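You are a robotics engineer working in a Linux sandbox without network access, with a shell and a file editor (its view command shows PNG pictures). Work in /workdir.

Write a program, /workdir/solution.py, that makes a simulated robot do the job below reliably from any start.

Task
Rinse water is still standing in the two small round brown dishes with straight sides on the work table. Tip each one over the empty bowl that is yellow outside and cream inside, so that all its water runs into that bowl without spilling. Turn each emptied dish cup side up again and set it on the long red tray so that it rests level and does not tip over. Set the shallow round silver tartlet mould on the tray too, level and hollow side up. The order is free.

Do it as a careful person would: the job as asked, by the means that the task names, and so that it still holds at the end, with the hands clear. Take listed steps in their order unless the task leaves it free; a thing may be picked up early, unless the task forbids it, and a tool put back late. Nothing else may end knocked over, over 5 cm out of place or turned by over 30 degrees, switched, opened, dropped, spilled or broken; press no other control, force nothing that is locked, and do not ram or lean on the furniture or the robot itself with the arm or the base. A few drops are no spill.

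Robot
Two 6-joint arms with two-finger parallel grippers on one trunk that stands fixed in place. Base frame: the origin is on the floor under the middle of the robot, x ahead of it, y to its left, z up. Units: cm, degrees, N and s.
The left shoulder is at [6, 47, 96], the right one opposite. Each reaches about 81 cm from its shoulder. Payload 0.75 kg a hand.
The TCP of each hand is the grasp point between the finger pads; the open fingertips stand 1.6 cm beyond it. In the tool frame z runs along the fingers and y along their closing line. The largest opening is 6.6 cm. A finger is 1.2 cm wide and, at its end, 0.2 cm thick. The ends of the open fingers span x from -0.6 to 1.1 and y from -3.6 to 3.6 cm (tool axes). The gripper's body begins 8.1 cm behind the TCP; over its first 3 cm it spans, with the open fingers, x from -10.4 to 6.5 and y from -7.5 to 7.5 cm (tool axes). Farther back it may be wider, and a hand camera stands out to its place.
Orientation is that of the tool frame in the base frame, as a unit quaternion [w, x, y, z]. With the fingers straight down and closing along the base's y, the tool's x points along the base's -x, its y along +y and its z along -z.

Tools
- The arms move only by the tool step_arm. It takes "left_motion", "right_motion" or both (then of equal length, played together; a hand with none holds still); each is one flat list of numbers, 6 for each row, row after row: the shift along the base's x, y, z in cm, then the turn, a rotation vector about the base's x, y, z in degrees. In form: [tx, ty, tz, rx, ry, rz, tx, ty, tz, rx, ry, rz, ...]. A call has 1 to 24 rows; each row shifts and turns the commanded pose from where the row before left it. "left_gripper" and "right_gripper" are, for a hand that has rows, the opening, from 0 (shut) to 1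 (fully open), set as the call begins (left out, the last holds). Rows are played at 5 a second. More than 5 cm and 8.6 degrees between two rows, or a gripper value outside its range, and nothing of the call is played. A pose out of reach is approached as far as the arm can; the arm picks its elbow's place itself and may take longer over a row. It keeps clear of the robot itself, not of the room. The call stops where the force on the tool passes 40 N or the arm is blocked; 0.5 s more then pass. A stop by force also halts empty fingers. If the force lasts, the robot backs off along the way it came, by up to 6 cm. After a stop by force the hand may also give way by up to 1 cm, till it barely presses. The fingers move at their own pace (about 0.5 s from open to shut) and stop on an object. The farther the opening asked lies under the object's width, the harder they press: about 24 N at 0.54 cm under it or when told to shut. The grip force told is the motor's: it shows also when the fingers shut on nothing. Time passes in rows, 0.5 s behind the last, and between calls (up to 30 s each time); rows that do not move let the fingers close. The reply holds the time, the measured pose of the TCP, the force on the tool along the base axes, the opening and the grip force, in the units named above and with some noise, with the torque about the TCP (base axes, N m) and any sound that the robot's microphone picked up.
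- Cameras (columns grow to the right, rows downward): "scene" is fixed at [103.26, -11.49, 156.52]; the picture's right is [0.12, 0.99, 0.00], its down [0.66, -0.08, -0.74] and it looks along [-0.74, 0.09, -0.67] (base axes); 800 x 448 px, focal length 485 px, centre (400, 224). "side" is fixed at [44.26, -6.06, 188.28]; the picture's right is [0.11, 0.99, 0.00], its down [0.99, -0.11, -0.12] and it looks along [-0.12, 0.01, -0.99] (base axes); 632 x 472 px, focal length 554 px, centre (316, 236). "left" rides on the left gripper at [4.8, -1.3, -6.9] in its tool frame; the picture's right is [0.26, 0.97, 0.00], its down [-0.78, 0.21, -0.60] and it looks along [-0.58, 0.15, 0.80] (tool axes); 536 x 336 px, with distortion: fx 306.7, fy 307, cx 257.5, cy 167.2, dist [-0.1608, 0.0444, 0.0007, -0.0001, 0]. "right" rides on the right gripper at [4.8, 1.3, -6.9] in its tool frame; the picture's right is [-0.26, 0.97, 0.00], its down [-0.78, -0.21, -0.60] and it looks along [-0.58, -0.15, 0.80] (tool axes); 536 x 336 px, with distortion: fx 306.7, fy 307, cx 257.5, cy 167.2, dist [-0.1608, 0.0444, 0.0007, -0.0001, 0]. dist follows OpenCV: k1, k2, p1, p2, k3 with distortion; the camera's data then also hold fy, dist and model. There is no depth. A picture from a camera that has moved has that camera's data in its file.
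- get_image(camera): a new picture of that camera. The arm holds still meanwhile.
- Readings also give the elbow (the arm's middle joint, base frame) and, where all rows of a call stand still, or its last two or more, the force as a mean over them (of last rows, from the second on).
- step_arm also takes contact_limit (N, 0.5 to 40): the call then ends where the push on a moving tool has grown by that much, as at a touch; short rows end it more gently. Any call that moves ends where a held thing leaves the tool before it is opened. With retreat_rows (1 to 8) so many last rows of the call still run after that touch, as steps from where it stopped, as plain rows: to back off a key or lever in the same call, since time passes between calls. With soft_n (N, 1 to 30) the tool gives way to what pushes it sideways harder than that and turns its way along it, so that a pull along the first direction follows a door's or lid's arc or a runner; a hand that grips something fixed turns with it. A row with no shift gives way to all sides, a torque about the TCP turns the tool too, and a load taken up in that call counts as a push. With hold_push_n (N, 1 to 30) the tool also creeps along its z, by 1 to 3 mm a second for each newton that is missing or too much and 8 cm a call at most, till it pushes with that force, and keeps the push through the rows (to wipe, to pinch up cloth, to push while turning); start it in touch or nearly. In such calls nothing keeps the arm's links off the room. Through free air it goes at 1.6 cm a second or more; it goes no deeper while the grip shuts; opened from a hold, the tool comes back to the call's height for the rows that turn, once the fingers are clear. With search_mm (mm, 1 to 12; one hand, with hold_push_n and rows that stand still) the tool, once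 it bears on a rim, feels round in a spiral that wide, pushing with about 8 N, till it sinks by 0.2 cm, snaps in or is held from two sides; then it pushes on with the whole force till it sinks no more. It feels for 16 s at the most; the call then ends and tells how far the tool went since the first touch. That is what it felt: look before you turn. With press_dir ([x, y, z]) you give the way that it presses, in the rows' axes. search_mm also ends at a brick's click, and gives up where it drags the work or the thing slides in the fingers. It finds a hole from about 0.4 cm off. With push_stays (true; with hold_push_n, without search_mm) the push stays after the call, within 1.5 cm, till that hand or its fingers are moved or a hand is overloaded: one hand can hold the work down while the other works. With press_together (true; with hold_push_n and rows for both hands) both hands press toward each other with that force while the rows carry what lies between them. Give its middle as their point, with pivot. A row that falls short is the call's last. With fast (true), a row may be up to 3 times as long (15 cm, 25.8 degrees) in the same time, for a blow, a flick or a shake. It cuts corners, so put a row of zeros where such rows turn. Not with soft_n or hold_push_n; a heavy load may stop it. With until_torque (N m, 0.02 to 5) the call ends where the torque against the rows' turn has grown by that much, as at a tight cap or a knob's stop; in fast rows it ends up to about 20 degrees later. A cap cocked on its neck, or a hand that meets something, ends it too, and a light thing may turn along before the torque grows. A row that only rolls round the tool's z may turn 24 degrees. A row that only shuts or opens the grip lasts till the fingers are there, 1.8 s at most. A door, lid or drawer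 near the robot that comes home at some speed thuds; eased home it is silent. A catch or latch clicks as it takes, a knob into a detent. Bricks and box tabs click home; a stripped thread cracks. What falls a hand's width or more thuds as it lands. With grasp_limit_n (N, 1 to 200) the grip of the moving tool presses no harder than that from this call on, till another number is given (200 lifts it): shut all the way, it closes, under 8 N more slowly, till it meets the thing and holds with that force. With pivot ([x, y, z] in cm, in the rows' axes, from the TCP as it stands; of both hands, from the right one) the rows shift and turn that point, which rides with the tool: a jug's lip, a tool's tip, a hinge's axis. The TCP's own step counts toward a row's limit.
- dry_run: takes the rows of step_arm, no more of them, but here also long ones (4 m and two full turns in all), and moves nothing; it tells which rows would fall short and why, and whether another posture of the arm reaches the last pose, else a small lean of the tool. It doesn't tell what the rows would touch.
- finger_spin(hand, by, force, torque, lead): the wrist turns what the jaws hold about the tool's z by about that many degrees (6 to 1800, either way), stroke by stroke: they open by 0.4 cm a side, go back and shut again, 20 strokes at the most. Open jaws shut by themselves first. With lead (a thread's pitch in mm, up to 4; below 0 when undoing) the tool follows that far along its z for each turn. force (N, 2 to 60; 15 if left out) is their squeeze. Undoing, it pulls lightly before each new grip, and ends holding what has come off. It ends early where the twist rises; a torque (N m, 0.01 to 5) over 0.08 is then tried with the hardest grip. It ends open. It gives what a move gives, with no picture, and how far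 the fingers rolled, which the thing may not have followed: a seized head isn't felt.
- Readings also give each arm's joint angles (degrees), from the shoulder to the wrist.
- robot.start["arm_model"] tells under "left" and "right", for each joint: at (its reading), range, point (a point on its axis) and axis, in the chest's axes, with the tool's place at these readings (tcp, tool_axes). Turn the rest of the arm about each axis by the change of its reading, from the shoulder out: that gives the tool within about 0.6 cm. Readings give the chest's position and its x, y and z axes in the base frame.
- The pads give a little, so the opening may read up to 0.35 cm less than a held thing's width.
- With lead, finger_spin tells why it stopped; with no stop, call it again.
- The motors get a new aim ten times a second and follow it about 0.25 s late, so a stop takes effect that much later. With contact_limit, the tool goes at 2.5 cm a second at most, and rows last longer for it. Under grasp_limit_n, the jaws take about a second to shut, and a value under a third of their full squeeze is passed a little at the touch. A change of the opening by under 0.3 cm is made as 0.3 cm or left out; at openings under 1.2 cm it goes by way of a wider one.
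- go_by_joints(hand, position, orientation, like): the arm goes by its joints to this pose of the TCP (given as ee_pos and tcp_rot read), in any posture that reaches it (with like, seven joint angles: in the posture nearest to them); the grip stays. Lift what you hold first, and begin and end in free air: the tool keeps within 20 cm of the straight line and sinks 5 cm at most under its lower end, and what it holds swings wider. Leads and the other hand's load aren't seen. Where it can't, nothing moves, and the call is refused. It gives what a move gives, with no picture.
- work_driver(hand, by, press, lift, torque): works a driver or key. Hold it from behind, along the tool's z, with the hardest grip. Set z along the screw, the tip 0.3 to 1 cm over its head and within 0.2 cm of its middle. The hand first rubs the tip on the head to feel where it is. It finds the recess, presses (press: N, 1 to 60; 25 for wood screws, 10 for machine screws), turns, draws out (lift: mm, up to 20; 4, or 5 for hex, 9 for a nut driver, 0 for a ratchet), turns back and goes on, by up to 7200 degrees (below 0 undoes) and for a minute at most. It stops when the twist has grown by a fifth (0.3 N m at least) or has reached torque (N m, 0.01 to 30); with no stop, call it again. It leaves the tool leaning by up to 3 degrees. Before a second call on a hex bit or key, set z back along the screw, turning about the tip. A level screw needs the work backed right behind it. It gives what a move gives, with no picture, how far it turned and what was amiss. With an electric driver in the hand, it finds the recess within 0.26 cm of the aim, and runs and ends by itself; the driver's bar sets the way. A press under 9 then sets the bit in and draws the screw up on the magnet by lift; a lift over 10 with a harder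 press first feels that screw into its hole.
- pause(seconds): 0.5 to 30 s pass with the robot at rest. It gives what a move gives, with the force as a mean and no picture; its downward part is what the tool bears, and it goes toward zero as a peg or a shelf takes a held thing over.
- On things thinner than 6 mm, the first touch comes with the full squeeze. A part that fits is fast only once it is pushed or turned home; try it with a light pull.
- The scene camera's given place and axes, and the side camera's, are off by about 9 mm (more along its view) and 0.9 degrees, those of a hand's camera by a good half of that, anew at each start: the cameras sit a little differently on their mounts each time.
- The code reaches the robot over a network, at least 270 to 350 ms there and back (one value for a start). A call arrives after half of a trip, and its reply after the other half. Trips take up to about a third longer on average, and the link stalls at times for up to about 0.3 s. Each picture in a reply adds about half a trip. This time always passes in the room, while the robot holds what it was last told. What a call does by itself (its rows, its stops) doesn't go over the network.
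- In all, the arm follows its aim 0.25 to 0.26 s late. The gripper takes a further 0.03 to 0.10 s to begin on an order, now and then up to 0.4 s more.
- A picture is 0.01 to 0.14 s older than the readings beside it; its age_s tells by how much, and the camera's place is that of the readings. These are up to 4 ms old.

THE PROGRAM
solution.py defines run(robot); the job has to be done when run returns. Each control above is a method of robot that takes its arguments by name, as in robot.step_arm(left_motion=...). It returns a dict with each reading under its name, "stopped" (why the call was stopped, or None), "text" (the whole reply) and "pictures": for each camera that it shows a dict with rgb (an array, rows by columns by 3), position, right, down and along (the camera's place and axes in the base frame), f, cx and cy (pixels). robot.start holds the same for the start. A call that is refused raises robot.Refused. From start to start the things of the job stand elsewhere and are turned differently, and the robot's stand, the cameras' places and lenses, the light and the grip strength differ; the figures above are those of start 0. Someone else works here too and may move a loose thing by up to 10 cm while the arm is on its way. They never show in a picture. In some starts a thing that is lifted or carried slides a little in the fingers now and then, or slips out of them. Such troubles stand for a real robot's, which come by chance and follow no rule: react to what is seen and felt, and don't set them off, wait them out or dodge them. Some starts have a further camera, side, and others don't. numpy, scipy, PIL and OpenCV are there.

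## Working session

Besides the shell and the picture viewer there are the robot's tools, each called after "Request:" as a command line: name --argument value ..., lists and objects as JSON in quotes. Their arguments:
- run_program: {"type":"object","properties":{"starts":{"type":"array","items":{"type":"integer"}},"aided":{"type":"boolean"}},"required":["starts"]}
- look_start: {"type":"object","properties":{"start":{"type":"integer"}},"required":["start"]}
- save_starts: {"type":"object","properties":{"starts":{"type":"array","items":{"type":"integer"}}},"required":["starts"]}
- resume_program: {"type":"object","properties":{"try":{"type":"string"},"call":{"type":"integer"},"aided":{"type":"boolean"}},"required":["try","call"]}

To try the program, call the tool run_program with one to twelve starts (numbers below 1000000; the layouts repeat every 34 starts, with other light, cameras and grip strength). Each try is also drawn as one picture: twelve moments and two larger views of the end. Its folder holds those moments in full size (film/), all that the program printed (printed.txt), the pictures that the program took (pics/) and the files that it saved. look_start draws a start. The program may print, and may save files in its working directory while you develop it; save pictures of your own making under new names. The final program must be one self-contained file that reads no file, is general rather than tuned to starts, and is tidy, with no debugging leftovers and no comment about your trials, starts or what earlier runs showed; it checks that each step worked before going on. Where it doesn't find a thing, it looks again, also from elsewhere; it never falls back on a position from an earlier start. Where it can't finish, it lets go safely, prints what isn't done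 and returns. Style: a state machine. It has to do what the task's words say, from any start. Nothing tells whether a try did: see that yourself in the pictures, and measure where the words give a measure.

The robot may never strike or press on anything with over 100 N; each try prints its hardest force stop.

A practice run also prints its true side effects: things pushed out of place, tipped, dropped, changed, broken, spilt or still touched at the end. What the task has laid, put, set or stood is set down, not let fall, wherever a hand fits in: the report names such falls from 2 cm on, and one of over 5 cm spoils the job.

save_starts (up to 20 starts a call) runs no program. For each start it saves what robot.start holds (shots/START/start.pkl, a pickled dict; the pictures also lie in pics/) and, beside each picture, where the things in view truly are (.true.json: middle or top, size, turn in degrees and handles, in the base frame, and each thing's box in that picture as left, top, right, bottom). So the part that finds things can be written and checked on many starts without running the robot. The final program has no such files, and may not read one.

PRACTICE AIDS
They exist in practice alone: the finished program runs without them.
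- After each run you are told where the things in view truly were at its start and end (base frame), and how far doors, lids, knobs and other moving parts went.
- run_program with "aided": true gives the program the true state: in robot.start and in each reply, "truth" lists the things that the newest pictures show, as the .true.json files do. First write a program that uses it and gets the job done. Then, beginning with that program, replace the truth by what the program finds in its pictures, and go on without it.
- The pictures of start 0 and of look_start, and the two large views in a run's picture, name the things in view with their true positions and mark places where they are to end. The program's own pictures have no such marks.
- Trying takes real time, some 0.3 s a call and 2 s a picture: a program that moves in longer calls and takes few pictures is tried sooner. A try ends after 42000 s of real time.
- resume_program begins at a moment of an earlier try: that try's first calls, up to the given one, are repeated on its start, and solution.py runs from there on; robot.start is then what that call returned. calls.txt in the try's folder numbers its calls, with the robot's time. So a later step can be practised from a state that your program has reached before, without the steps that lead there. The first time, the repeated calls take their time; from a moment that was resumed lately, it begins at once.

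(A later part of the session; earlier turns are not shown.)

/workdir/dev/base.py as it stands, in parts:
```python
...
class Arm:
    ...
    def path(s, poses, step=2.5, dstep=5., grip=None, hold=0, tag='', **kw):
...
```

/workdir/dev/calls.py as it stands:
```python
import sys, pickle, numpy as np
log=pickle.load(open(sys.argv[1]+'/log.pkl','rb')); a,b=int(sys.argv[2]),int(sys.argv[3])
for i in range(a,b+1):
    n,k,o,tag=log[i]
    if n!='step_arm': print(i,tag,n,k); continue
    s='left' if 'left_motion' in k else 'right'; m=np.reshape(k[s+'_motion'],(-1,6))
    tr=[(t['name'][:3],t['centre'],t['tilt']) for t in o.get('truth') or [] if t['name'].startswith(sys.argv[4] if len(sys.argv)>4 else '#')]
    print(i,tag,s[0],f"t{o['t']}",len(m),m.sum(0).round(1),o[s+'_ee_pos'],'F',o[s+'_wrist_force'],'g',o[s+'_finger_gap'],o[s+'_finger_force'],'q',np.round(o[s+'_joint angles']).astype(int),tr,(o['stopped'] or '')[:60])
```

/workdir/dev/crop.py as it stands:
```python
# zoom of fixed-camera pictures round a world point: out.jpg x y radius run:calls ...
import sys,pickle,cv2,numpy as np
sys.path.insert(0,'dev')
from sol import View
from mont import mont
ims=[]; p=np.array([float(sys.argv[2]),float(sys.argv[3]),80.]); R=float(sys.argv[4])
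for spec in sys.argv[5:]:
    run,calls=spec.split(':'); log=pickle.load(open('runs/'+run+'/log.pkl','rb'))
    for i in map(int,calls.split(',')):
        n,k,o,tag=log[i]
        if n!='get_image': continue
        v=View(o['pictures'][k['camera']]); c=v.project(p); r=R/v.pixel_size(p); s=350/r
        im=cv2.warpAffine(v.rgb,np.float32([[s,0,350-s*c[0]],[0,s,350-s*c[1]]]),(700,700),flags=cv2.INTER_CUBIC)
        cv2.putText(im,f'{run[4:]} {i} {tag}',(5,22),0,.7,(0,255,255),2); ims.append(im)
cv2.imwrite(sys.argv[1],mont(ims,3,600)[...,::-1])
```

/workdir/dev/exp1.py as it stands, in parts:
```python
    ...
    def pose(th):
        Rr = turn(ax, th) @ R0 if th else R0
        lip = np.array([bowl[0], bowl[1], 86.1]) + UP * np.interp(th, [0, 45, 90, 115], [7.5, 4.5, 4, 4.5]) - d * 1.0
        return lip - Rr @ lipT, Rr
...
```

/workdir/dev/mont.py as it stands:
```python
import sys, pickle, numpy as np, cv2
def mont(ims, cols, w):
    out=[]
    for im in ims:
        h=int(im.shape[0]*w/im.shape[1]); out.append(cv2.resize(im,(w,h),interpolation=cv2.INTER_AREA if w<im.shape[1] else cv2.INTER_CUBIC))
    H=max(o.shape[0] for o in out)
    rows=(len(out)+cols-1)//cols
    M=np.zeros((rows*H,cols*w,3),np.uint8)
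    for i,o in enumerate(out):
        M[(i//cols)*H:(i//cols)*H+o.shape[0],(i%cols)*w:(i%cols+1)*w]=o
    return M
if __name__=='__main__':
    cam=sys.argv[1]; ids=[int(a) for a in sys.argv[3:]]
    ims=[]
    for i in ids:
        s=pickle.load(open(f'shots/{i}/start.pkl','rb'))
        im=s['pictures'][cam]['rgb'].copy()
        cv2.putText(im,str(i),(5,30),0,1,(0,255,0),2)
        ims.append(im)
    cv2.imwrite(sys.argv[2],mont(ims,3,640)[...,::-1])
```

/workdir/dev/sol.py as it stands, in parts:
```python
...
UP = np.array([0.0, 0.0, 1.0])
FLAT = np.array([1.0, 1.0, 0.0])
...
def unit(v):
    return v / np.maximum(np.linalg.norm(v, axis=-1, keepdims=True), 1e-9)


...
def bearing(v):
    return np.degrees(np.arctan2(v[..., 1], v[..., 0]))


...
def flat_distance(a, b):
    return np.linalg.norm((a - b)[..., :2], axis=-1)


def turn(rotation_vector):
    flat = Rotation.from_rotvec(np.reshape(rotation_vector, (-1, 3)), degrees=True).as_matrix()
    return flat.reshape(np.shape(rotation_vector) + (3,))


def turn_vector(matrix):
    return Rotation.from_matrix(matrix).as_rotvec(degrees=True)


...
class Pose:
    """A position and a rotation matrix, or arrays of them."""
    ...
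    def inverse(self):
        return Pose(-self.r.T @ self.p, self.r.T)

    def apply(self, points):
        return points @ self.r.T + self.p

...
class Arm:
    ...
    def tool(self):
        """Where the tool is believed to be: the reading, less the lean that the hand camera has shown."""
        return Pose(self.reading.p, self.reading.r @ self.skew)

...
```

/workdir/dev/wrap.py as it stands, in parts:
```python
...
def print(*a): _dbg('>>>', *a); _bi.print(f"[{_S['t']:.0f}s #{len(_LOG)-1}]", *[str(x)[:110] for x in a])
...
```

View /workdir/view/a.jpg

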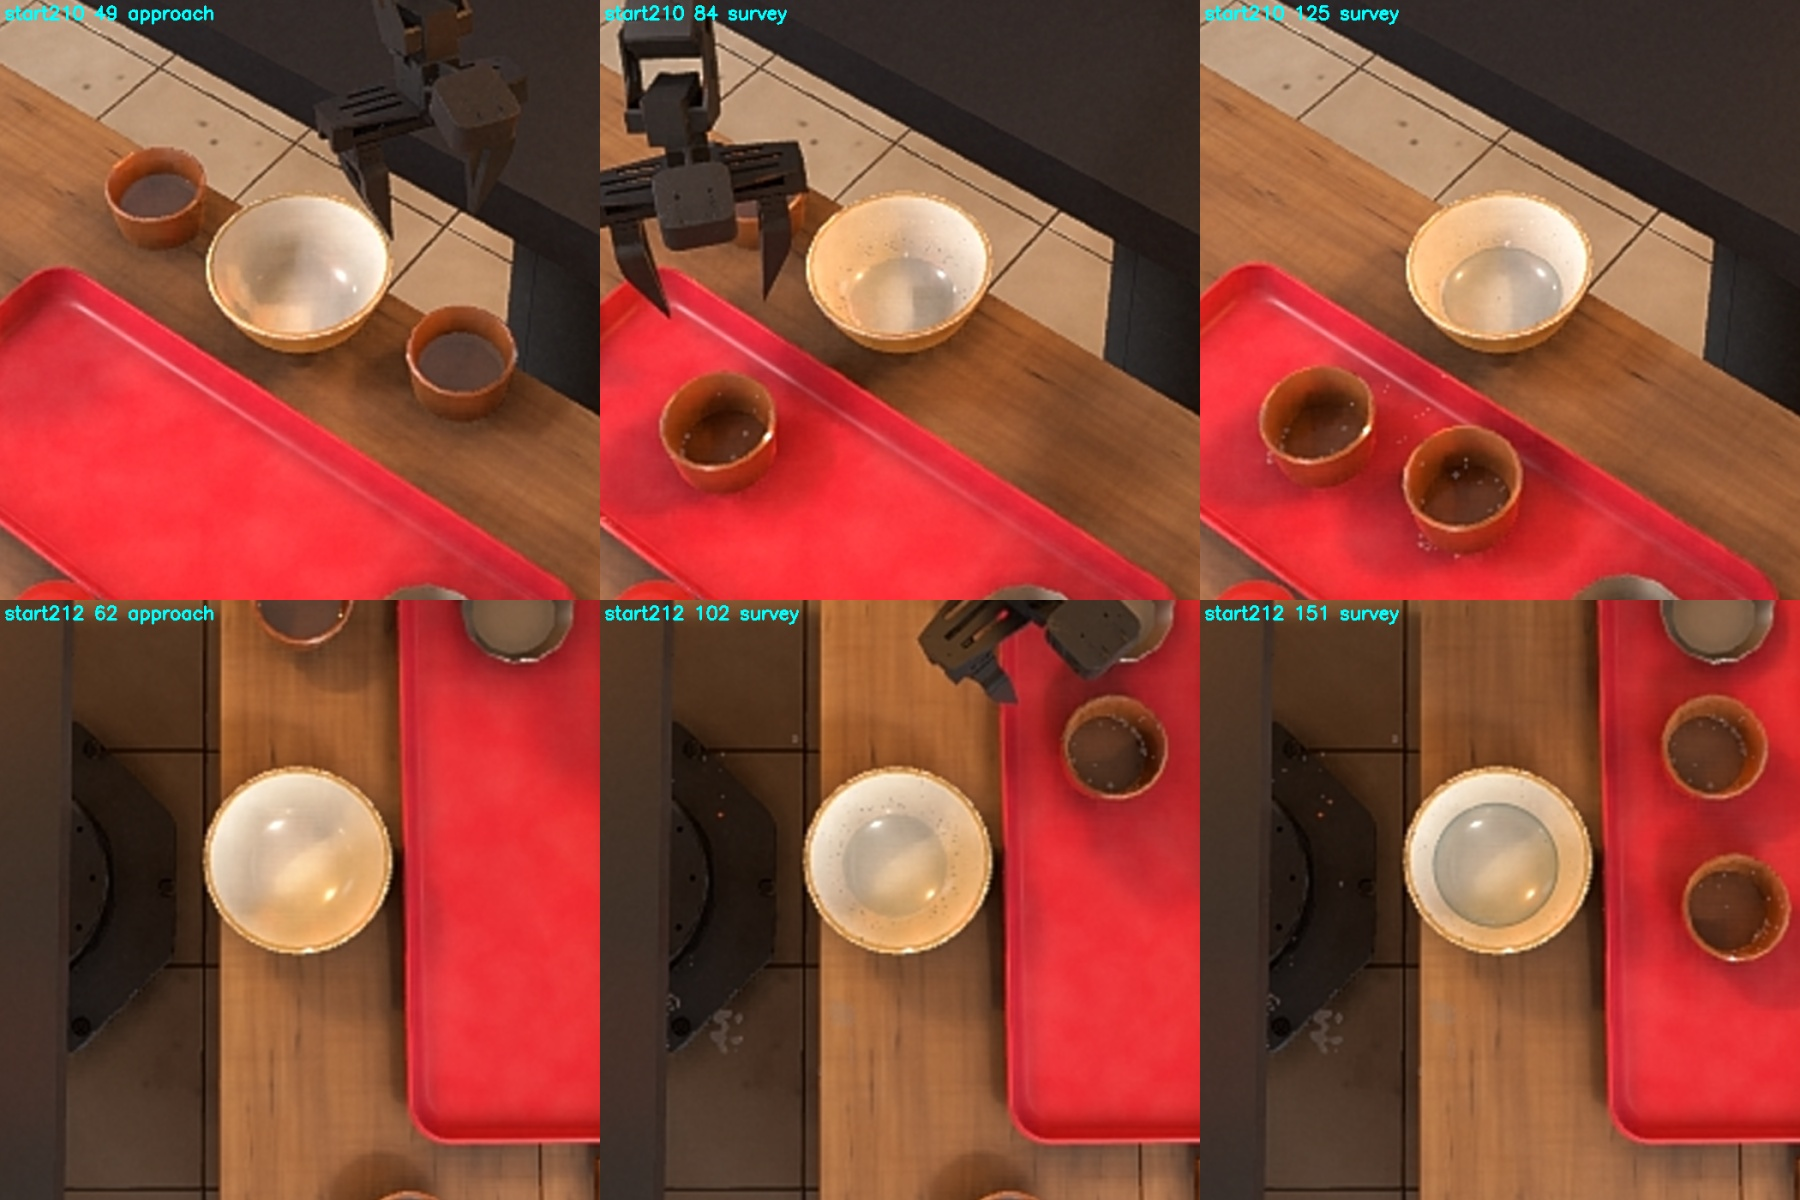

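View /workdir/view/b.jpg

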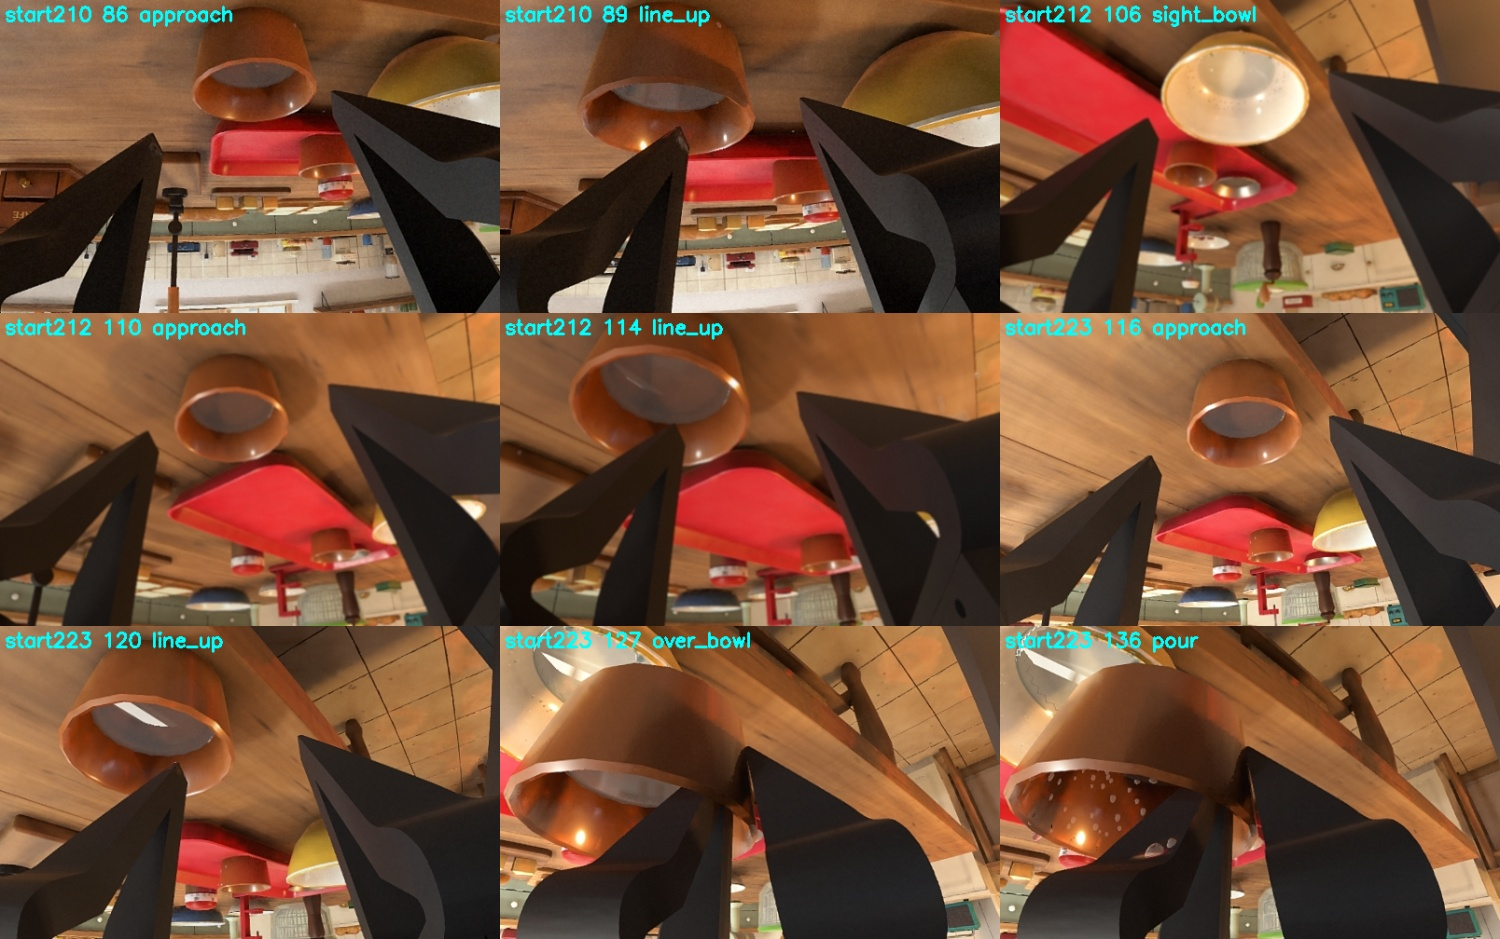

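```bash
cd /workdir && python - <<'EOF'
import pickle
log=pickle.load(open('runs/011_start212/log.pkl','rb'))
for i in (1,78,79,80,81,82,83,151):
    n,k,o,tag=log[i]
    print(i,n,tag,list(o.keys()) if i in (1,79) else '')
    for t in o.get('truth') or []:
        if i in (1,80,151) and t['name'][:3] in('ram','yel'): print('    ',t)
print(log[79][2]['text'])
EOF
python dev/calls.py runs/011_start212 73 84 ram; cat runs/011_start212/printed.txt; cat runs/011_start212/calls.txt | sed -n 70,86p
```

```text
1 get_image survey ['stopped', 'text', 'taken', 'truth', 'pictures']
     {'name': 'ramekin', 'centre': [36.5, 16.2, 82.1], 'size': [8.2, 8.2, 4.2], 'yaw': 165.0, 'tilt': 0, 'foot_top_z': [80.0, 84.2]}
     {'name': 'yellow prep bowl', 'centre': [36.0, -5.0, 83.1], 'size': [14.0, 13.3, 6.1], 'yaw': 90.0, 'tilt': 0, 'foot_top_z': [80.0, 86.1]}
     {'name': 'ramekin', 'centre': [44.3, -33.8, 82.1], 'size': [8.2, 8.2, 4.2], 'yaw': 152.0, 'tilt': 0, 'foot_top_z': [80.0, 84.2]}
78 get_image pour 
79 step_arm pour ['stopped', 'text', 't', 'left_ee_pos', 'left_tcp_rot', 'left_wrist_force', 'left_ft_torque', 'left_finger_gap', 'left_finger_force', 'left_joint angles', 'left_elbow', 'right_ee_pos', 'right_tcp_rot', 'right_wrist_force', 'right_ft_torque', 'right_finger_gap', 'right_finger_force', 'right_joint angles', 'right_elbow', "left joints allow a turn about the tool's z of", 'chest position', 'chest axes', 'truth', 'pictures']
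80 get_image pour 
     {'name': 'ramekin', 'centre': [32.6, -6.6, 94.4], 'size': [8.2, 8.2, 4.2], 'yaw': 178.0, 'tilt': 67, 'foot_top_z': [89.0, 99.9]}
     {'name': 'yellow prep bowl', 'centre': [36.0, -5.0, 83.1], 'size': [14.0, 13.3, 6.1], 'yaw': 90.0, 'tilt': 0, 'foot_top_z': [80.0, 86.1]}
     {'name': 'ramekin', 'centre': [44.3, -33.8, 82.1], 'size': [8.2, 8.2, 4.2], 'yaw': 152.0, 'tilt': 0, 'foot_top_z': [80.0, 84.2]}
81 step_arm pour 
82 step_arm pour 
83 get_image pour 
151 get_image survey 
     {'name': 'ramekin', 'centre': [52.9, 3.9, 82.5], 'size': [8.2, 8.2, 4.2], 'yaw': -155.0, 'tilt': 0, 'foot_top_z': [80.4, 84.6]}
     {'name': 'yellow prep bowl', 'centre': [36.0, -5.0, 83.1], 'size': [14.0, 13.3, 6.1], 'yaw': 90.0, 'tilt': 0, 'foot_top_z': [80.0, 86.1]}
     {'name': 'ramekin', 'centre': [54.2, -8.5, 82.5], 'size': [8.2, 8.2, 4.2], 'yaw': 144.0, 'tilt': 0, 'foot_top_z': [80.4, 84.6]}
t: 128.9
left_ee_pos: [32.17, -7.02, 97.22]
left_tcp_rot: [-0.052, 0.293, 0.78, -0.551]
left_wrist_force: [-9.4, 8.6, 1.2]
left_ft_torque: [0.12, -0.24, 0.3]
left_finger_gap: 0.51
left_finger_force: 28.3
left_joint angles: [47.6, 37.4, 0.0, 74.6, 74.8, 62.7, -29.1]
left_elbow: [21.5, 30.09, 116.18]
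right_ee_pos: [23.48, -64.83, 108.38]
right_tcp_rot: [0.003, 0.383, 0.924, 0.008]
right_wrist_force: [0.1, 0.5, 0.5]
right_ft_torque: [-0.01, 0.01, 0.0]
right_finger_gap: 6.59
right_finger_force: 0.1
right_joint angles: [-46.3, -20.4, 0.0, 106.3, 1.0, 94.3, -1.3]
right_elbow: [2.61, -43.49, 126.21]
left joints allow a turn about the tool's z of: [140.0, -200.0]
chest position: [-0.0, -0.01, 96.01]
chest axes: [[1.0, 0.0, 0.0], [0.0, 1.0, 0.0], [0.0, 0.0, 1.0]]
73 over_bowl l t119.0 17 [ -4.  -24.6   7.6   0.   -0.   30. ] [28.76, -8.67, 93.78] F [-6.7, 20.3, -4.4] g 0.54 27.6 q [ 70  33   0  71 -11  48  13] [('ram', [31.2, -6.9, 93.1], 1), ('ram', [44.3, -33.8, 82.1], 0)] 
74 over_bowl get_image {'camera': 'left'}
75 over_bowl get_image {'camera': 'side'}
76 over_bowl get_image {'camera': 'scene'}
77 pour l t123.0 6 [ 0.1  0.   1.  -9.  15.6  0. ] [28.89, -8.92, 93.52] F [6.5, -16.3, -0.1] g 0.54 27.7 q [65 33  0 72 14 46  0] [('ram', [31.0, -7.3, 92.1], 18), ('ram', [44.3, -33.8, 82.1], 0)] 
78 pour get_image {'camera': 'left'}
79 pour l t128.9 23 [  3.4   2.    2.3 -25.   43.3  -0. ] [32.17, -7.02, 97.22] F [-9.4, 8.6, 1.2] g 0.51 28.3 q [ 48  37   0  75  75  63 -29] [('ram', [32.6, -6.6, 94.5], 67), ('ram', [44.3, -33.8, 82.1], 0)] 
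80 pour get_image {'camera': 'left'}
81 pour l t135.2 24 [  4.9   2.8   1.6 -21.   36.4   0. ] [37.05, -4.28, 98.6] F [-13.4, 10.2, 2.8] g 0.51 28.1 q [ 40  51   0  71 108  86 -27] [('ram', [35.5, -4.9, 96.3], 109), ('ram', [44.3, -33.8, 82.1], 0)] 
82 pour l t140.0 20 [ -8.3  -4.8  -4.9  55.  -95.3  -0. ] [28.91, -8.67, 93.21] F [-2.3, 11.4, -3.5] g 0.51 28.4 q [ 70  33   0  71 -11  48  13] [('ram', [31.3, -6.9, 92.6], 1), ('ram', [44.3, -33.8, 82.1], 0)] 
83 pour get_image {'camera': 'left'}
84 over_tray l t144.1 13 [21.5 10.7 -7.3  0.  -0.  10. ] [49.84, 1.92, 86.42] F [-15.4, 14.6, 0.3] g 0.51 27.6 q [46 43  0 67 -1 40 -7] [('ram', [52.0, 4.3, 85.7], 1), ('ram', [44.3, -33.8, 82.1], 0)] 
[23s #14] lift: the mould is not in the fingers
[260s #152] Done: both dishes are emptied and on the tray with the mould.
70 111.5 s get_image
71 114.2 s step_arm
72 114.5 s get_image
73 119.0 s step_arm
74 119.3 s get_image
75 119.9 s get_image
76 120.6 s get_image
77 123.0 s step_arm
78 123.3 s get_image
79 128.9 s step_arm
80 129.2 s get_image
81 135.2 s step_arm
82 140.0 s step_arm
83 140.3 s get_image
84 144.1 s step_arm
85 144.4 s get_image
86 145.0 s get_image
```

```bash
cd /workdir && cat > dev/pours.py <<'EOF'
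# true lip position relative to the bowl's rim middle through every pour
import sys, pickle, numpy as np
sys.path.insert(0,'dev')
from sol import *
for run in sys.argv[1:]:
    log=pickle.load(open(run+'/log.pkl','rb')); fits={f['call']:f for f in pickle.load(open(run+'/fits.pkl','rb'))}
    line=''; B=None
    for i,(n,k,o,tag) in enumerate(log):
        for t in o.get('truth') or []:
            if t['name'].startswith('yellow'): B=np.array(t['centre'])+[0,0,3.05]
        f=fits.get(i)
        if f and f['kind']=='fit_pinched' and f['state'] in('pour','over_bowl') and f['truth']:
            t=f['truth']; pose=Pose(*f['pose']); fw=unit(-pose.r[:,0]*FLAT) if t['tilt']<45 else unit(pose.axis*FLAT); a=np.radians(t['tilt']*(t['tilt']>8))
            lip=np.array(t['centre'])+2.1*(np.sin(a)*fw+np.cos(a)*UP)+4.07*(np.cos(a)*fw-np.sin(a)*UP)-B
            if f['state']=='over_bowl': line+=f"\n   {f['side'][0]} fw{bearing(fw):4.0f} #{i:3d}"
            line+=f" | {t['tilt']:3d}: {lip@fw:4.1f} {lip@np.cross(UP,fw):4.1f} {lip[2]:4.1f}"
    print(run[5:],line)
EOF
python dev/pours.py runs/010_* runs/011_*
```

```text
010_start12 
   l fw  29 # 70 |   1: -1.4  0.6  6.8 |  17: -1.5  0.7  4.6 |  66: -1.4  1.3  3.4 |   0: -1.4  1.1  5.9
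   r fw -30 #116 |   1: -0.2 -0.8  7.0 |  19: -0.6 -0.7  4.5 |  69: -1.3 -0.8  3.8 |   2: -0.2 -0.7  6.4
010_start15 
   r fw -18 # 75 |   6: -0.5 -1.0  5.7 |  21: -0.4 -1.0  5.7 |  71: -0.4 -1.2  4.3 |   1:  0.3 -1.8  6.2
   r fw -21 #119 |   3: -0.3 -1.8  7.4 |  15: -0.2 -2.2  6.4 |  70:  0.1 -1.0  4.5 |   7: -0.4 -2.1  7.0
010_start19 
   r fw -16 # 57 |   3: -2.6 -0.6  5.5 |  20: -2.6 -1.0  4.6 |  69: -2.6 -1.5  3.6 |   2: -2.1 -0.0  5.5
   r fw -30 # 97 |   1: -2.1 -1.4  6.7 |  19: -2.2 -1.5  4.7 |  69: -2.3 -1.3  3.5 |   1: -1.9 -1.0  6.2
010_start24 
   r fw -30 # 60 |   3: -0.7 -0.7  5.4 |  20: -0.8 -0.9  4.2 |  70: -0.8 -0.4  4.3 |   2: -0.3 -0.5  6.2
   r fw 112 #113 |   2: -1.6  0.2  7.2 |  18: -1.4  1.5  6.1 |  65: -1.0  1.2  4.8 |   6: -0.8  1.7  6.2
010_start27 
   r fw -19 # 62 |   5: -0.3 -1.3  5.4 |  22: -0.5 -1.3  5.5 |  71: -0.3 -0.6  4.9 |   5: -0.1 -1.4  5.5
   r fw -27 #102 |   2:  0.5 -1.1  6.5 |  20:  0.2 -1.1  5.1 |  69:  0.2 -0.4  4.5 |   1:  0.7 -1.2  6.0
010_start31 
   l fw-146 # 66 |  21: -1.6 -3.2  5.3 |  21: -0.4 -5.2  4.0 |  54:  4.0 -3.3  4.4 |  23: -0.8 -4.9  5.1
   r fw -53 #151 |   5: -1.2 -3.3  7.2 |  18: -1.9 -2.6  4.3 |  61: -0.8 -0.4  5.8 |   9: -1.1 -3.0  6.9
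010_start33 
   l fw  35 # 54 |   1: -0.5  0.6  6.5 |  16: -0.6  1.2  3.5 |  65:  0.2  0.7  3.7 |   1: -0.4  0.5  6.7
   r fw -41 # 99 |   2: -0.2 -1.2  6.7 |  19: -0.0 -1.1  3.7 |  68: -0.4 -1.2  2.9 |   1:  0.2 -1.0  6.0
010_start4 
   l fw  42 # 50 |   2: -0.2  0.7  6.5 |  20: -0.8  0.7  2.9 |  71: -1.3 -0.6  4.9 |   2: -0.1  0.5  6.5
   r fw -36 # 94 |  10:  1.0 -2.0  7.1 |  14:  0.6 -2.2  5.7 |  55:  2.7 -2.7  5.3 |   6:  0.9 -1.7  6.0
010_start5 
   l fw  22 # 70 |   2: -0.5  0.9  6.2 |  19: -1.1  0.4  5.3 |  69: -1.3  0.2  3.8 |   3: -0.6  0.2  5.0
   r fw -34 #112 |   4: -0.0 -2.0  7.2 |  16: -0.3 -1.4  4.2 |  62:  0.7 -1.1  5.0 |   4: -0.1 -2.0  7.9
010_start6 
   r fw -31 # 58 |   3: -0.7 -0.9  6.4 |  22: -1.0 -1.2  4.9 |  72: -1.3 -0.5  5.7 |   5:  0.1 -1.4  8.0
   r fw -17 # 98 |   2: -0.3 -1.1  7.9 |  22: -1.1 -1.3  6.3 |  71: -1.2 -0.6  5.2 |   4: -0.2 -0.7  6.2
010_start7 
   l fw  38 # 60 |   1: -0.2  0.2  5.5 |  16: -0.1  0.4  2.5 |  67: -0.4  0.1  2.9 |   1: -0.1  0.0  5.8
   r fw 139 #108 |   1:  0.3  0.8  7.2 |  18:  0.2  1.3  5.6 |  68: -0.0  1.9  3.9 |   3:  0.5  1.3  7.5
010_start8 
   l fw-151 # 82 |  21: -0.9 -2.2  6.9 |  24:  0.0 -3.7  5.7 |  48:  3.3 -2.7  5.6 |  41:  0.1 -4.7  6.7
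   r fw -31 #166 |   1: -0.1 -1.1  7.2 |  17: -0.1 -1.0  5.5 |  66: -0.2 -1.3  3.9 |   3:  0.1 -0.5  6.4
011_start210 
   r fw -19 # 58 |   4: -0.8 -0.2  6.5 |  22: -1.4 -0.3  6.1 |  72: -1.5 -0.1  4.8 |   4: -0.6 -0.3  6.7
   r fw -20 # 96 |   4: -0.8 -0.3  8.0 |  22: -1.4 -0.1  6.5 |  72: -1.7  0.1  4.9 |   5: -0.8  0.1  6.7
011_start211 
   l fw-150 # 76 |  10: -0.3 -0.5  7.6 |  23: -0.7 -0.6  4.2 |  73:  0.1 -0.1  4.7 |  10: -0.3 -0.5  9.0
   r fw -30 #127 |   3: -2.1 -1.5  8.0 |  21: -2.4 -1.4  6.2 |  70: -2.2 -0.8  5.0 |   3: -2.1 -1.3  7.0
011_start212 
   l fw  29 # 74 |   1: -1.0  0.7  9.0 |  18: -1.0  0.5  6.7 |  67: -0.2  0.3  5.3 |   1: -1.0  0.7  8.5
   r fw -30 #121 |   2: -0.2 -0.8  8.4 |  16: -0.5 -1.0  6.6 |  66: -0.3 -1.2  3.9 |   2: -0.3 -0.6  7.0
011_start214 
   l fw  30 # 68 |   2: -0.5  0.7  8.8 |  18: -0.8  0.6  6.2 |  67: -0.4  0.6  4.6 |   2: -0.6  0.6  8.2
   r fw -30 #112 |   1:  0.1 -0.5  8.9 |  18: -0.4 -0.4  7.2 |  69: -0.8 -0.5  5.1 |   2: -0.1 -0.4  7.5
011_start215 
   l fw  30 # 50 |   3: -1.0  0.5  8.5 |  20: -1.3  0.2  5.7 |  69: -0.6 -0.2  4.9 |   5: -1.0  0.2  8.5
   r fw -30 # 95 |   4:  0.1 -1.3  8.0 |  21:  0.0 -0.8  6.5 |  70:  1.0  0.1  5.7 |   4: -0.1 -0.8  7.7
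011_start217 
   l fw  30 # 57 |   3: -0.9  0.9  9.2 |  15: -1.1  0.5  7.1 |  64: -0.1  0.5  4.9 |   5: -1.0  0.7  8.2
   r fw -21 #122 |   6: -1.3 -0.7  5.7 |  24: -1.8 -0.5  6.1 |  73: -2.6 -0.7  3.9
011_start218 
   l fw  30 # 63 |   2: -0.4  0.3  8.4 |  17: -0.9 -0.2  6.8 |  67: -0.2 -0.7  5.6 |   1: -0.5 -0.0  7.5
   r fw -30 #108 |   2: -0.7 -0.7  9.2 |  16: -0.7 -0.6  7.0 |  66: -0.7 -1.1  4.2 |   2: -0.6 -0.7  7.9
011_start220 
   l fw  30 # 56 |   2: -0.9  0.9  9.0 |  18: -1.4  1.0  6.2 |  68: -2.2  1.6  3.6 |   2: -0.9  0.8  8.2
   r fw -30 #105 |   1: -1.0 -0.6  8.2 |  18: -1.3 -0.8  6.1 |  68: -1.6 -1.4  3.4 |   2: -1.1 -0.6  7.0
011_start221 
   l fw  30 # 58 |   3: -0.4  0.6  8.5 |  16: -0.7  0.0  6.8 |  66:  0.5 -0.4  5.7 |   3: -0.5  0.5  7.5
   r fw -30 #102 |   1: -0.2 -0.6  9.0 |  18: -0.1 -0.5  6.9 |  67:  0.4 -0.9  4.1 |   2: -0.2 -0.7  7.5
011_start223 
   r fw -19 # 87 |   2: -2.5 -0.8  6.7 |  17: -2.7 -1.1  6.0 |  66: -2.3 -1.3  4.3 |   2: -2.4 -0.8  6.7
   r fw -30 #127 |   4: -2.2 -1.1  7.8 |  20: -2.3 -1.2  5.6 |  70: -2.5 -1.3  3.6 |   4: -2.2 -0.9  7.2
011_start228 
   r fw -19 # 55 |   4: -0.5 -0.8  6.8 |  17: -0.8 -1.0  6.3 |  66: -0.2 -0.6  5.1 |   3: -0.2 -0.7  6.9
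   r fw -20 # 93 |   8: -0.5 -1.2  7.2 |  23: -0.5 -0.9  6.7 |  71: -0.5 -0.7  4.7 |   6: -0.4 -1.0  7.0
011_start235 
   l fw  40 # 64 |   4: -0.0  0.7  9.5 |  14:  0.2  0.6  6.7 |  62:  2.2  0.5  5.0 |   3:  0.0  0.6  9.7
   r fw -30 #111 |   2: -1.4 -0.8  9.0 |  21: -1.8 -0.6  7.2 |  70: -1.0  0.2  6.2 |   2: -1.4 -0.5  7.8
```

```bash
cd /workdir && python dev/crop.py view/a.jpg 32 -6 28 011_start212:75,86,122,133 011_start223:88,99,128,139,158
```

```text
(no output)
```

View /workdir/view/a.jpg

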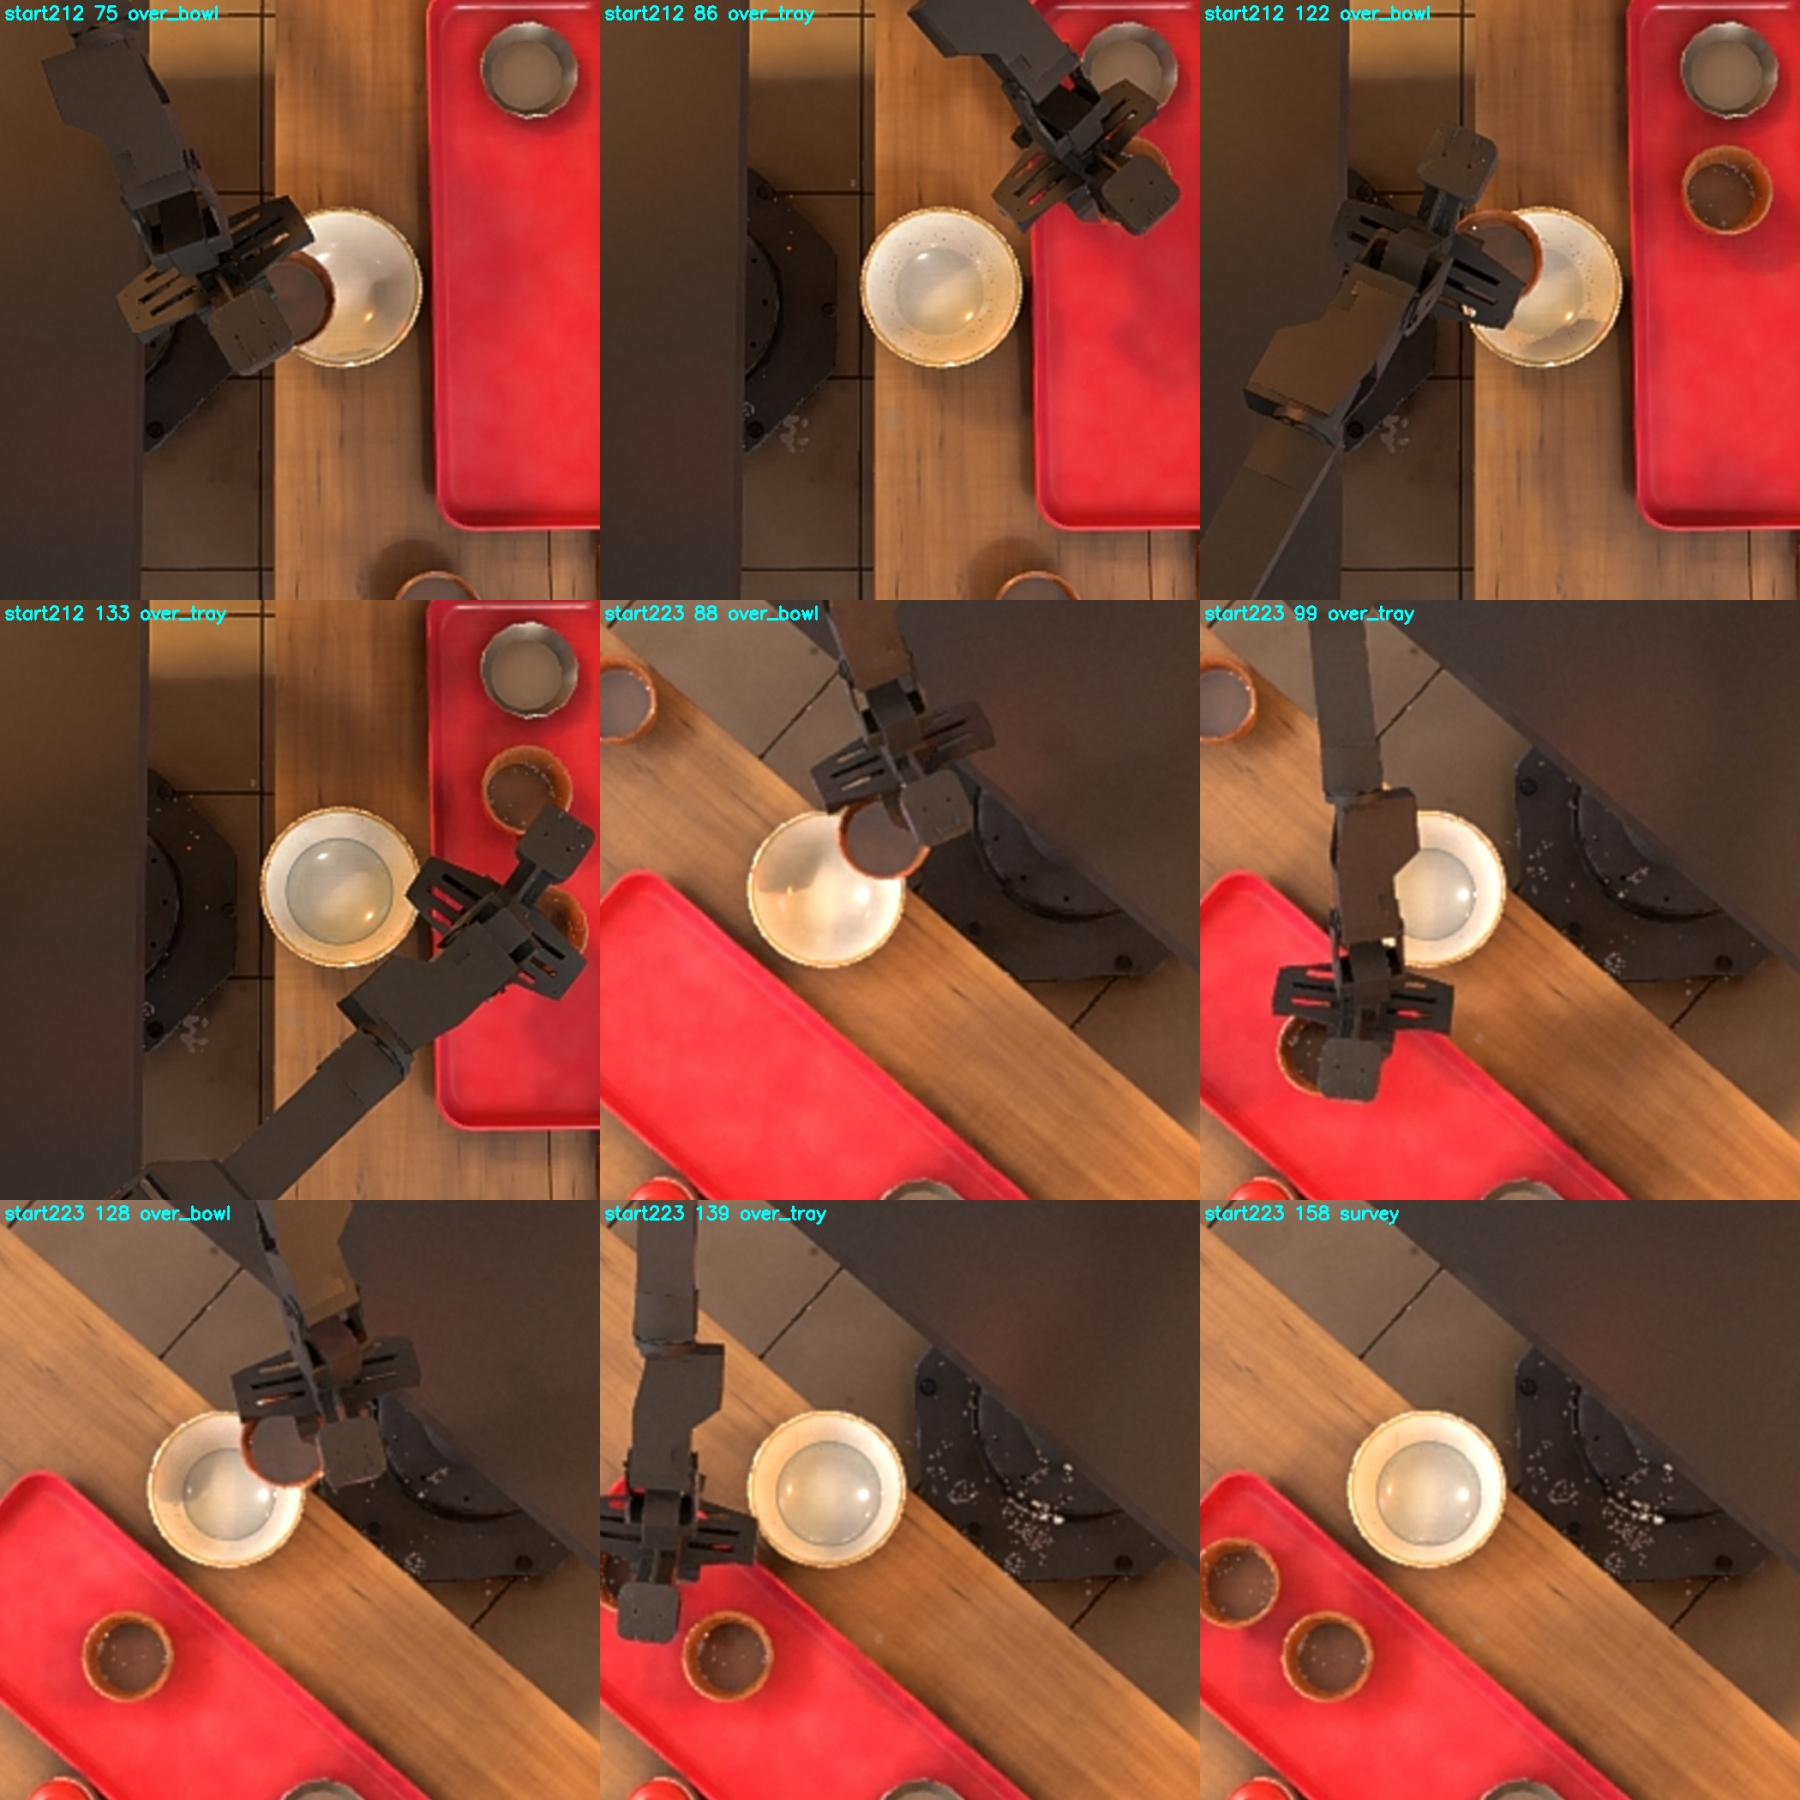

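```bash
cd /workdir && cat > dev/lags.py <<'EOF'
# lag of the lip (reading minus command) through every pour: forward, sideways, up, tilt
import sys, pickle, numpy as np
sys.path.insert(0,'dev')
from sol import *
def rd(o,s):
    w,x,y,z=o[s+'_tcp_rot']; return Pose(np.array(o[s+'_ee_pos'],float),Rotation.from_quat([x,y,z,w]).as_matrix())
for run in sys.argv[1:]:
    log=pickle.load(open(run+'/log.pkl','rb')); fits={f['call']:f for f in pickle.load(open(run+'/fits.pkl','rb'))}
    cmd={s:rd(log[0][2],s) for s in('left','right')}; line=''; lip=None
    for i,(n,k,o,tag) in enumerate(log):
        f=fits.get(i)
        if f and f['kind']=='fit_pinched' and f['state']=='lift':
            pose=Pose(*f['pose']); tool=Pose(*f['tool']); lip=tool.inverse().apply(pose.apply(np.array([-4.07,0,0]))); back=tool.r.T@pose.r[:,1]
        if n=='go_by_joints': cmd[k['hand']]=rd(o,k['hand'])
        if n!='step_arm': continue
        s='left' if 'left_motion' in k else 'right'; c=cmd[s]
        for row in np.reshape(k[s+'_motion'],(-1,6)): c=Pose(c.p+row[:3],turn(row[3:])@c.r)
        r=rd(o,s); cmd[s]=r if o['stopped'] else c
        if tag in('over_bowl','pour'):
            side=unit(c.r@back*FLAT); fw=np.cross(UP,side); d=r.apply(lip)-c.apply(lip)
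            if tag=='over_bowl': line+=f"\n  {s[0]} reach {flat_distance(c.p,np.array([6,47*(1 if s=='left' else -1),0])):.0f}"
            line+=f" | {d@fw:4.1f} {d@side:4.1f} {d[2]:4.1f} {-turn_vector(r.r@c.r.T)@side:4.1f}"
    print(run[5:],line)
EOF
python dev/lags.py runs/011_* runs/010_start{4,7,33}
```

```text
011_start210 
  r reach 48 | -0.1  0.1 -1.6  1.3 | -0.2  0.4 -0.5  0.9 | -0.1  0.4 -0.1  0.5 | -0.3  0.1  0.2  1.0 |  0.2  0.2 -1.6  1.8
  r reach 48 |  0.1  0.5 -0.0  1.2 | -0.2  0.5 -0.1  0.7 | -0.3  0.3 -0.0  0.6 | -0.3  0.2  0.1  0.8 |  0.0  0.2 -1.5  1.7
011_start211 
  l reach 64 | -0.0  0.5 -0.6 -0.6 | -0.2  0.5 -2.9 -1.1 |  0.0  0.3 -0.3 -1.1 | -0.2  0.4 -0.6 -1.1 | -0.1  0.5 -0.4 -0.4
  r reach 54 |  0.0  0.6 -0.4  0.8 | -0.2  0.7 -1.0  0.7 | -0.4  0.7 -0.4  0.4 | -0.5  0.4 -0.3  0.7 |  0.0  0.3 -1.5  1.0
011_start212 
  l reach 61 | -0.1 -0.5 -0.7  1.0 | -0.3 -0.3 -1.9  0.6 | -0.4 -0.4 -0.5  0.3 | -0.5 -0.4 -0.7  0.5 | -0.0 -0.4 -1.3  1.2
  r reach 51 |  0.2  0.7 -0.2  0.8 | -0.1  0.7 -0.4  0.4 | -0.1  0.7 -0.2  0.3 | -0.2  0.6 -0.1  0.5 |  0.1  0.5 -1.5  1.1
011_start214 
  l reach 59 |  0.3 -0.5 -0.7  0.7 | -0.1 -0.4 -1.8  0.4 | -0.2 -0.3 -0.3 -0.0 | -0.3 -0.4 -0.4  0.2 |  0.1 -0.4 -1.2  1.1
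  r reach 53 |  0.3  0.6 -0.1  1.0 | -0.1  0.5 -0.3  0.7 | -0.2  0.7 -0.1  0.8 | -0.3  0.5  0.0  0.5 |  0.1  0.5 -1.6  1.4
011_start215 
  l reach 61 |  0.1 -0.5 -0.7  0.9 | -0.2 -0.3 -2.1  0.3 | -0.2 -0.3 -0.2  0.2 | -0.4 -0.4 -0.7  0.3 |  0.1 -0.4 -0.7  1.3
  r reach 52 |  0.3  0.8 -0.3  0.8 |  0.0  0.7 -0.8  0.5 | -0.1  0.7 -0.1  0.5 | -0.2  0.5 -0.1  0.7 |  0.2  0.3 -0.9  1.4
011_start217 
  l reach 58 |  0.2 -0.6 -0.5  0.5 | -0.3 -0.3 -1.5  0.4 | -0.2 -0.4 -0.4  0.2 | -0.3 -0.4 -0.4  0.1 | -0.1 -0.6 -1.4  0.9
  r reach 54 | 15.8 19.9 -6.9  1.0
  r reach 53 |  0.3  0.7 -0.4  0.4 |  0.0  0.3 -0.4  0.2 | -0.0  0.3 -0.4  0.1 | -0.1  0.0 -0.2  0.1 |  1.2 -0.1 -4.0 27.3
011_start218 
  l reach 57 |  0.0 -0.5 -0.6  0.5 | -0.3 -0.2 -1.2  0.1 | -0.3 -0.5 -0.6 -0.1 | -0.4 -0.3 -0.4  0.1 | -0.1 -0.3 -1.6  0.7
  r reach 56 |  0.1  0.5 -0.2  1.0 |  0.0  0.3 -0.7  0.6 | -0.1  0.5 -0.1  0.4 | -0.3  0.4  0.1  0.6 |  0.2  0.5 -1.6  1.3
011_start220 
  l reach 60 |  0.3 -0.6 -0.6  0.7 | -0.1 -0.4 -1.6  0.4 | -0.2 -0.4 -0.4  0.1 | -0.3 -0.4 -0.4  0.3 |  0.1 -0.5 -1.5  1.1
  r reach 51 |  0.4  0.5 -0.2  0.7 |  0.1  0.5 -0.7  0.6 | -0.1  0.6 -0.2  0.5 | -0.3  0.3 -0.1  0.7 |  0.3  0.3 -1.4  1.0
011_start221 
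  l reach 56 |  0.3 -0.6 -0.6  1.0 | -0.0 -0.2 -1.3  0.3 | -0.0 -0.5 -0.6  0.2 | -0.2 -0.4 -0.6  0.5 |  0.2 -0.5 -1.6  1.0
  r reach 55 |  0.2  0.5 -0.1  0.9 | -0.0  0.3 -0.7  0.7 | -0.2  0.6 -0.1  0.5 | -0.2  0.4 -0.0  0.4 |  0.1  0.5 -1.5  0.9
011_start223 
  r reach 44 | -0.1  0.3 -1.4  1.6 | -0.2  0.6 -0.7  1.0 | -0.3  0.7  0.0  0.4 | -0.3  0.3  0.1  0.8 |  0.0  0.4 -1.3  1.7
  r reach 45 |  0.1  0.5 -0.2  1.1 | -0.1  0.5 -0.7  0.4 | -0.3  0.5 -0.2  0.6 | -0.4  0.3  0.1  0.8 |  0.0  0.2 -0.8  1.4
011_start228 
  r reach 49 | -0.2  0.4 -1.5  1.3 | -0.3  0.8 -1.0  1.2 | -0.3  0.7  0.0  0.7 | -0.4  0.3 -0.1  0.9 |  0.1  0.3 -1.5  1.6
  r reach 49 | -0.0  0.6 -0.1  1.2 | -0.2  0.4 -0.2  0.7 | -0.4  0.5 -0.1  0.8 | -0.3  0.4 -0.2  0.9 | -0.0  0.3 -1.5  1.7
011_start235 
  l reach 59 |  0.3 -0.5 -0.5  0.7 | -0.1 -0.4 -2.5  0.4 | -0.1 -0.3 -0.2  0.7 | -0.3 -0.3 -0.3  0.9 |  0.3 -0.5 -0.5  1.5
  r reach 59 | -0.0  0.6 -0.5  0.7 | -0.3  0.5 -1.2  0.8 | -0.3  0.5 -0.5  0.5 | -0.5  0.4 -0.4  0.7 | -0.1  0.2 -1.9  1.3
010_start4 
  l reach 64 |  0.3 -0.5 -0.7  0.3 | -0.0 -0.5 -3.1 -0.3 | -0.0 -0.4 -0.3 -0.1 | -0.2 -0.4 -0.6  0.1 |  0.3 -0.4 -0.7  0.7
  r reach 54 |  0.3  0.7 -0.2  1.1 | -0.1  0.7 -1.5  0.8 | -0.0  0.6 -0.1  0.5 | -0.2  0.4  0.2  0.8 | -0.2  0.4  0.2  0.8 |  0.1  0.5 -1.8  1.4
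010_start7 
  l reach 65 |  0.3 -0.7 -0.8  0.4 |  0.2 -0.6 -2.4 -0.3 |  0.2 -0.4 -0.3  0.1 | -0.1 -0.6 -0.5 -0.1 |  0.2 -0.5 -0.6  1.0
  r reach 59 |  0.1 -0.8 -0.3 -1.5 | -0.0 -0.7 -0.6 -1.7 |  0.0 -0.8 -0.2 -1.6 | -0.2 -0.6 -0.4 -1.0 | -0.2 -0.6 -0.3 -1.0 |  0.2 -0.7 -0.3 -1.0
010_start33 
  l reach 60 |  0.2 -0.6 -0.7  0.3 | -0.0 -0.5 -2.5 -0.3 | -0.1 -0.2 -0.2 -0.0 | -0.3 -0.3 -0.6  0.4 | -0.3 -0.3 -0.6  0.4 |  0.1 -0.4 -0.7  0.9
  r reach 59 |  0.2  0.6 -0.3  0.7 | -0.2  0.5 -1.7  0.6 | -0.1  0.3  0.1  0.4 | -0.3  0.3  0.1  0.4 |  0.1  0.6 -1.0  0.9
```

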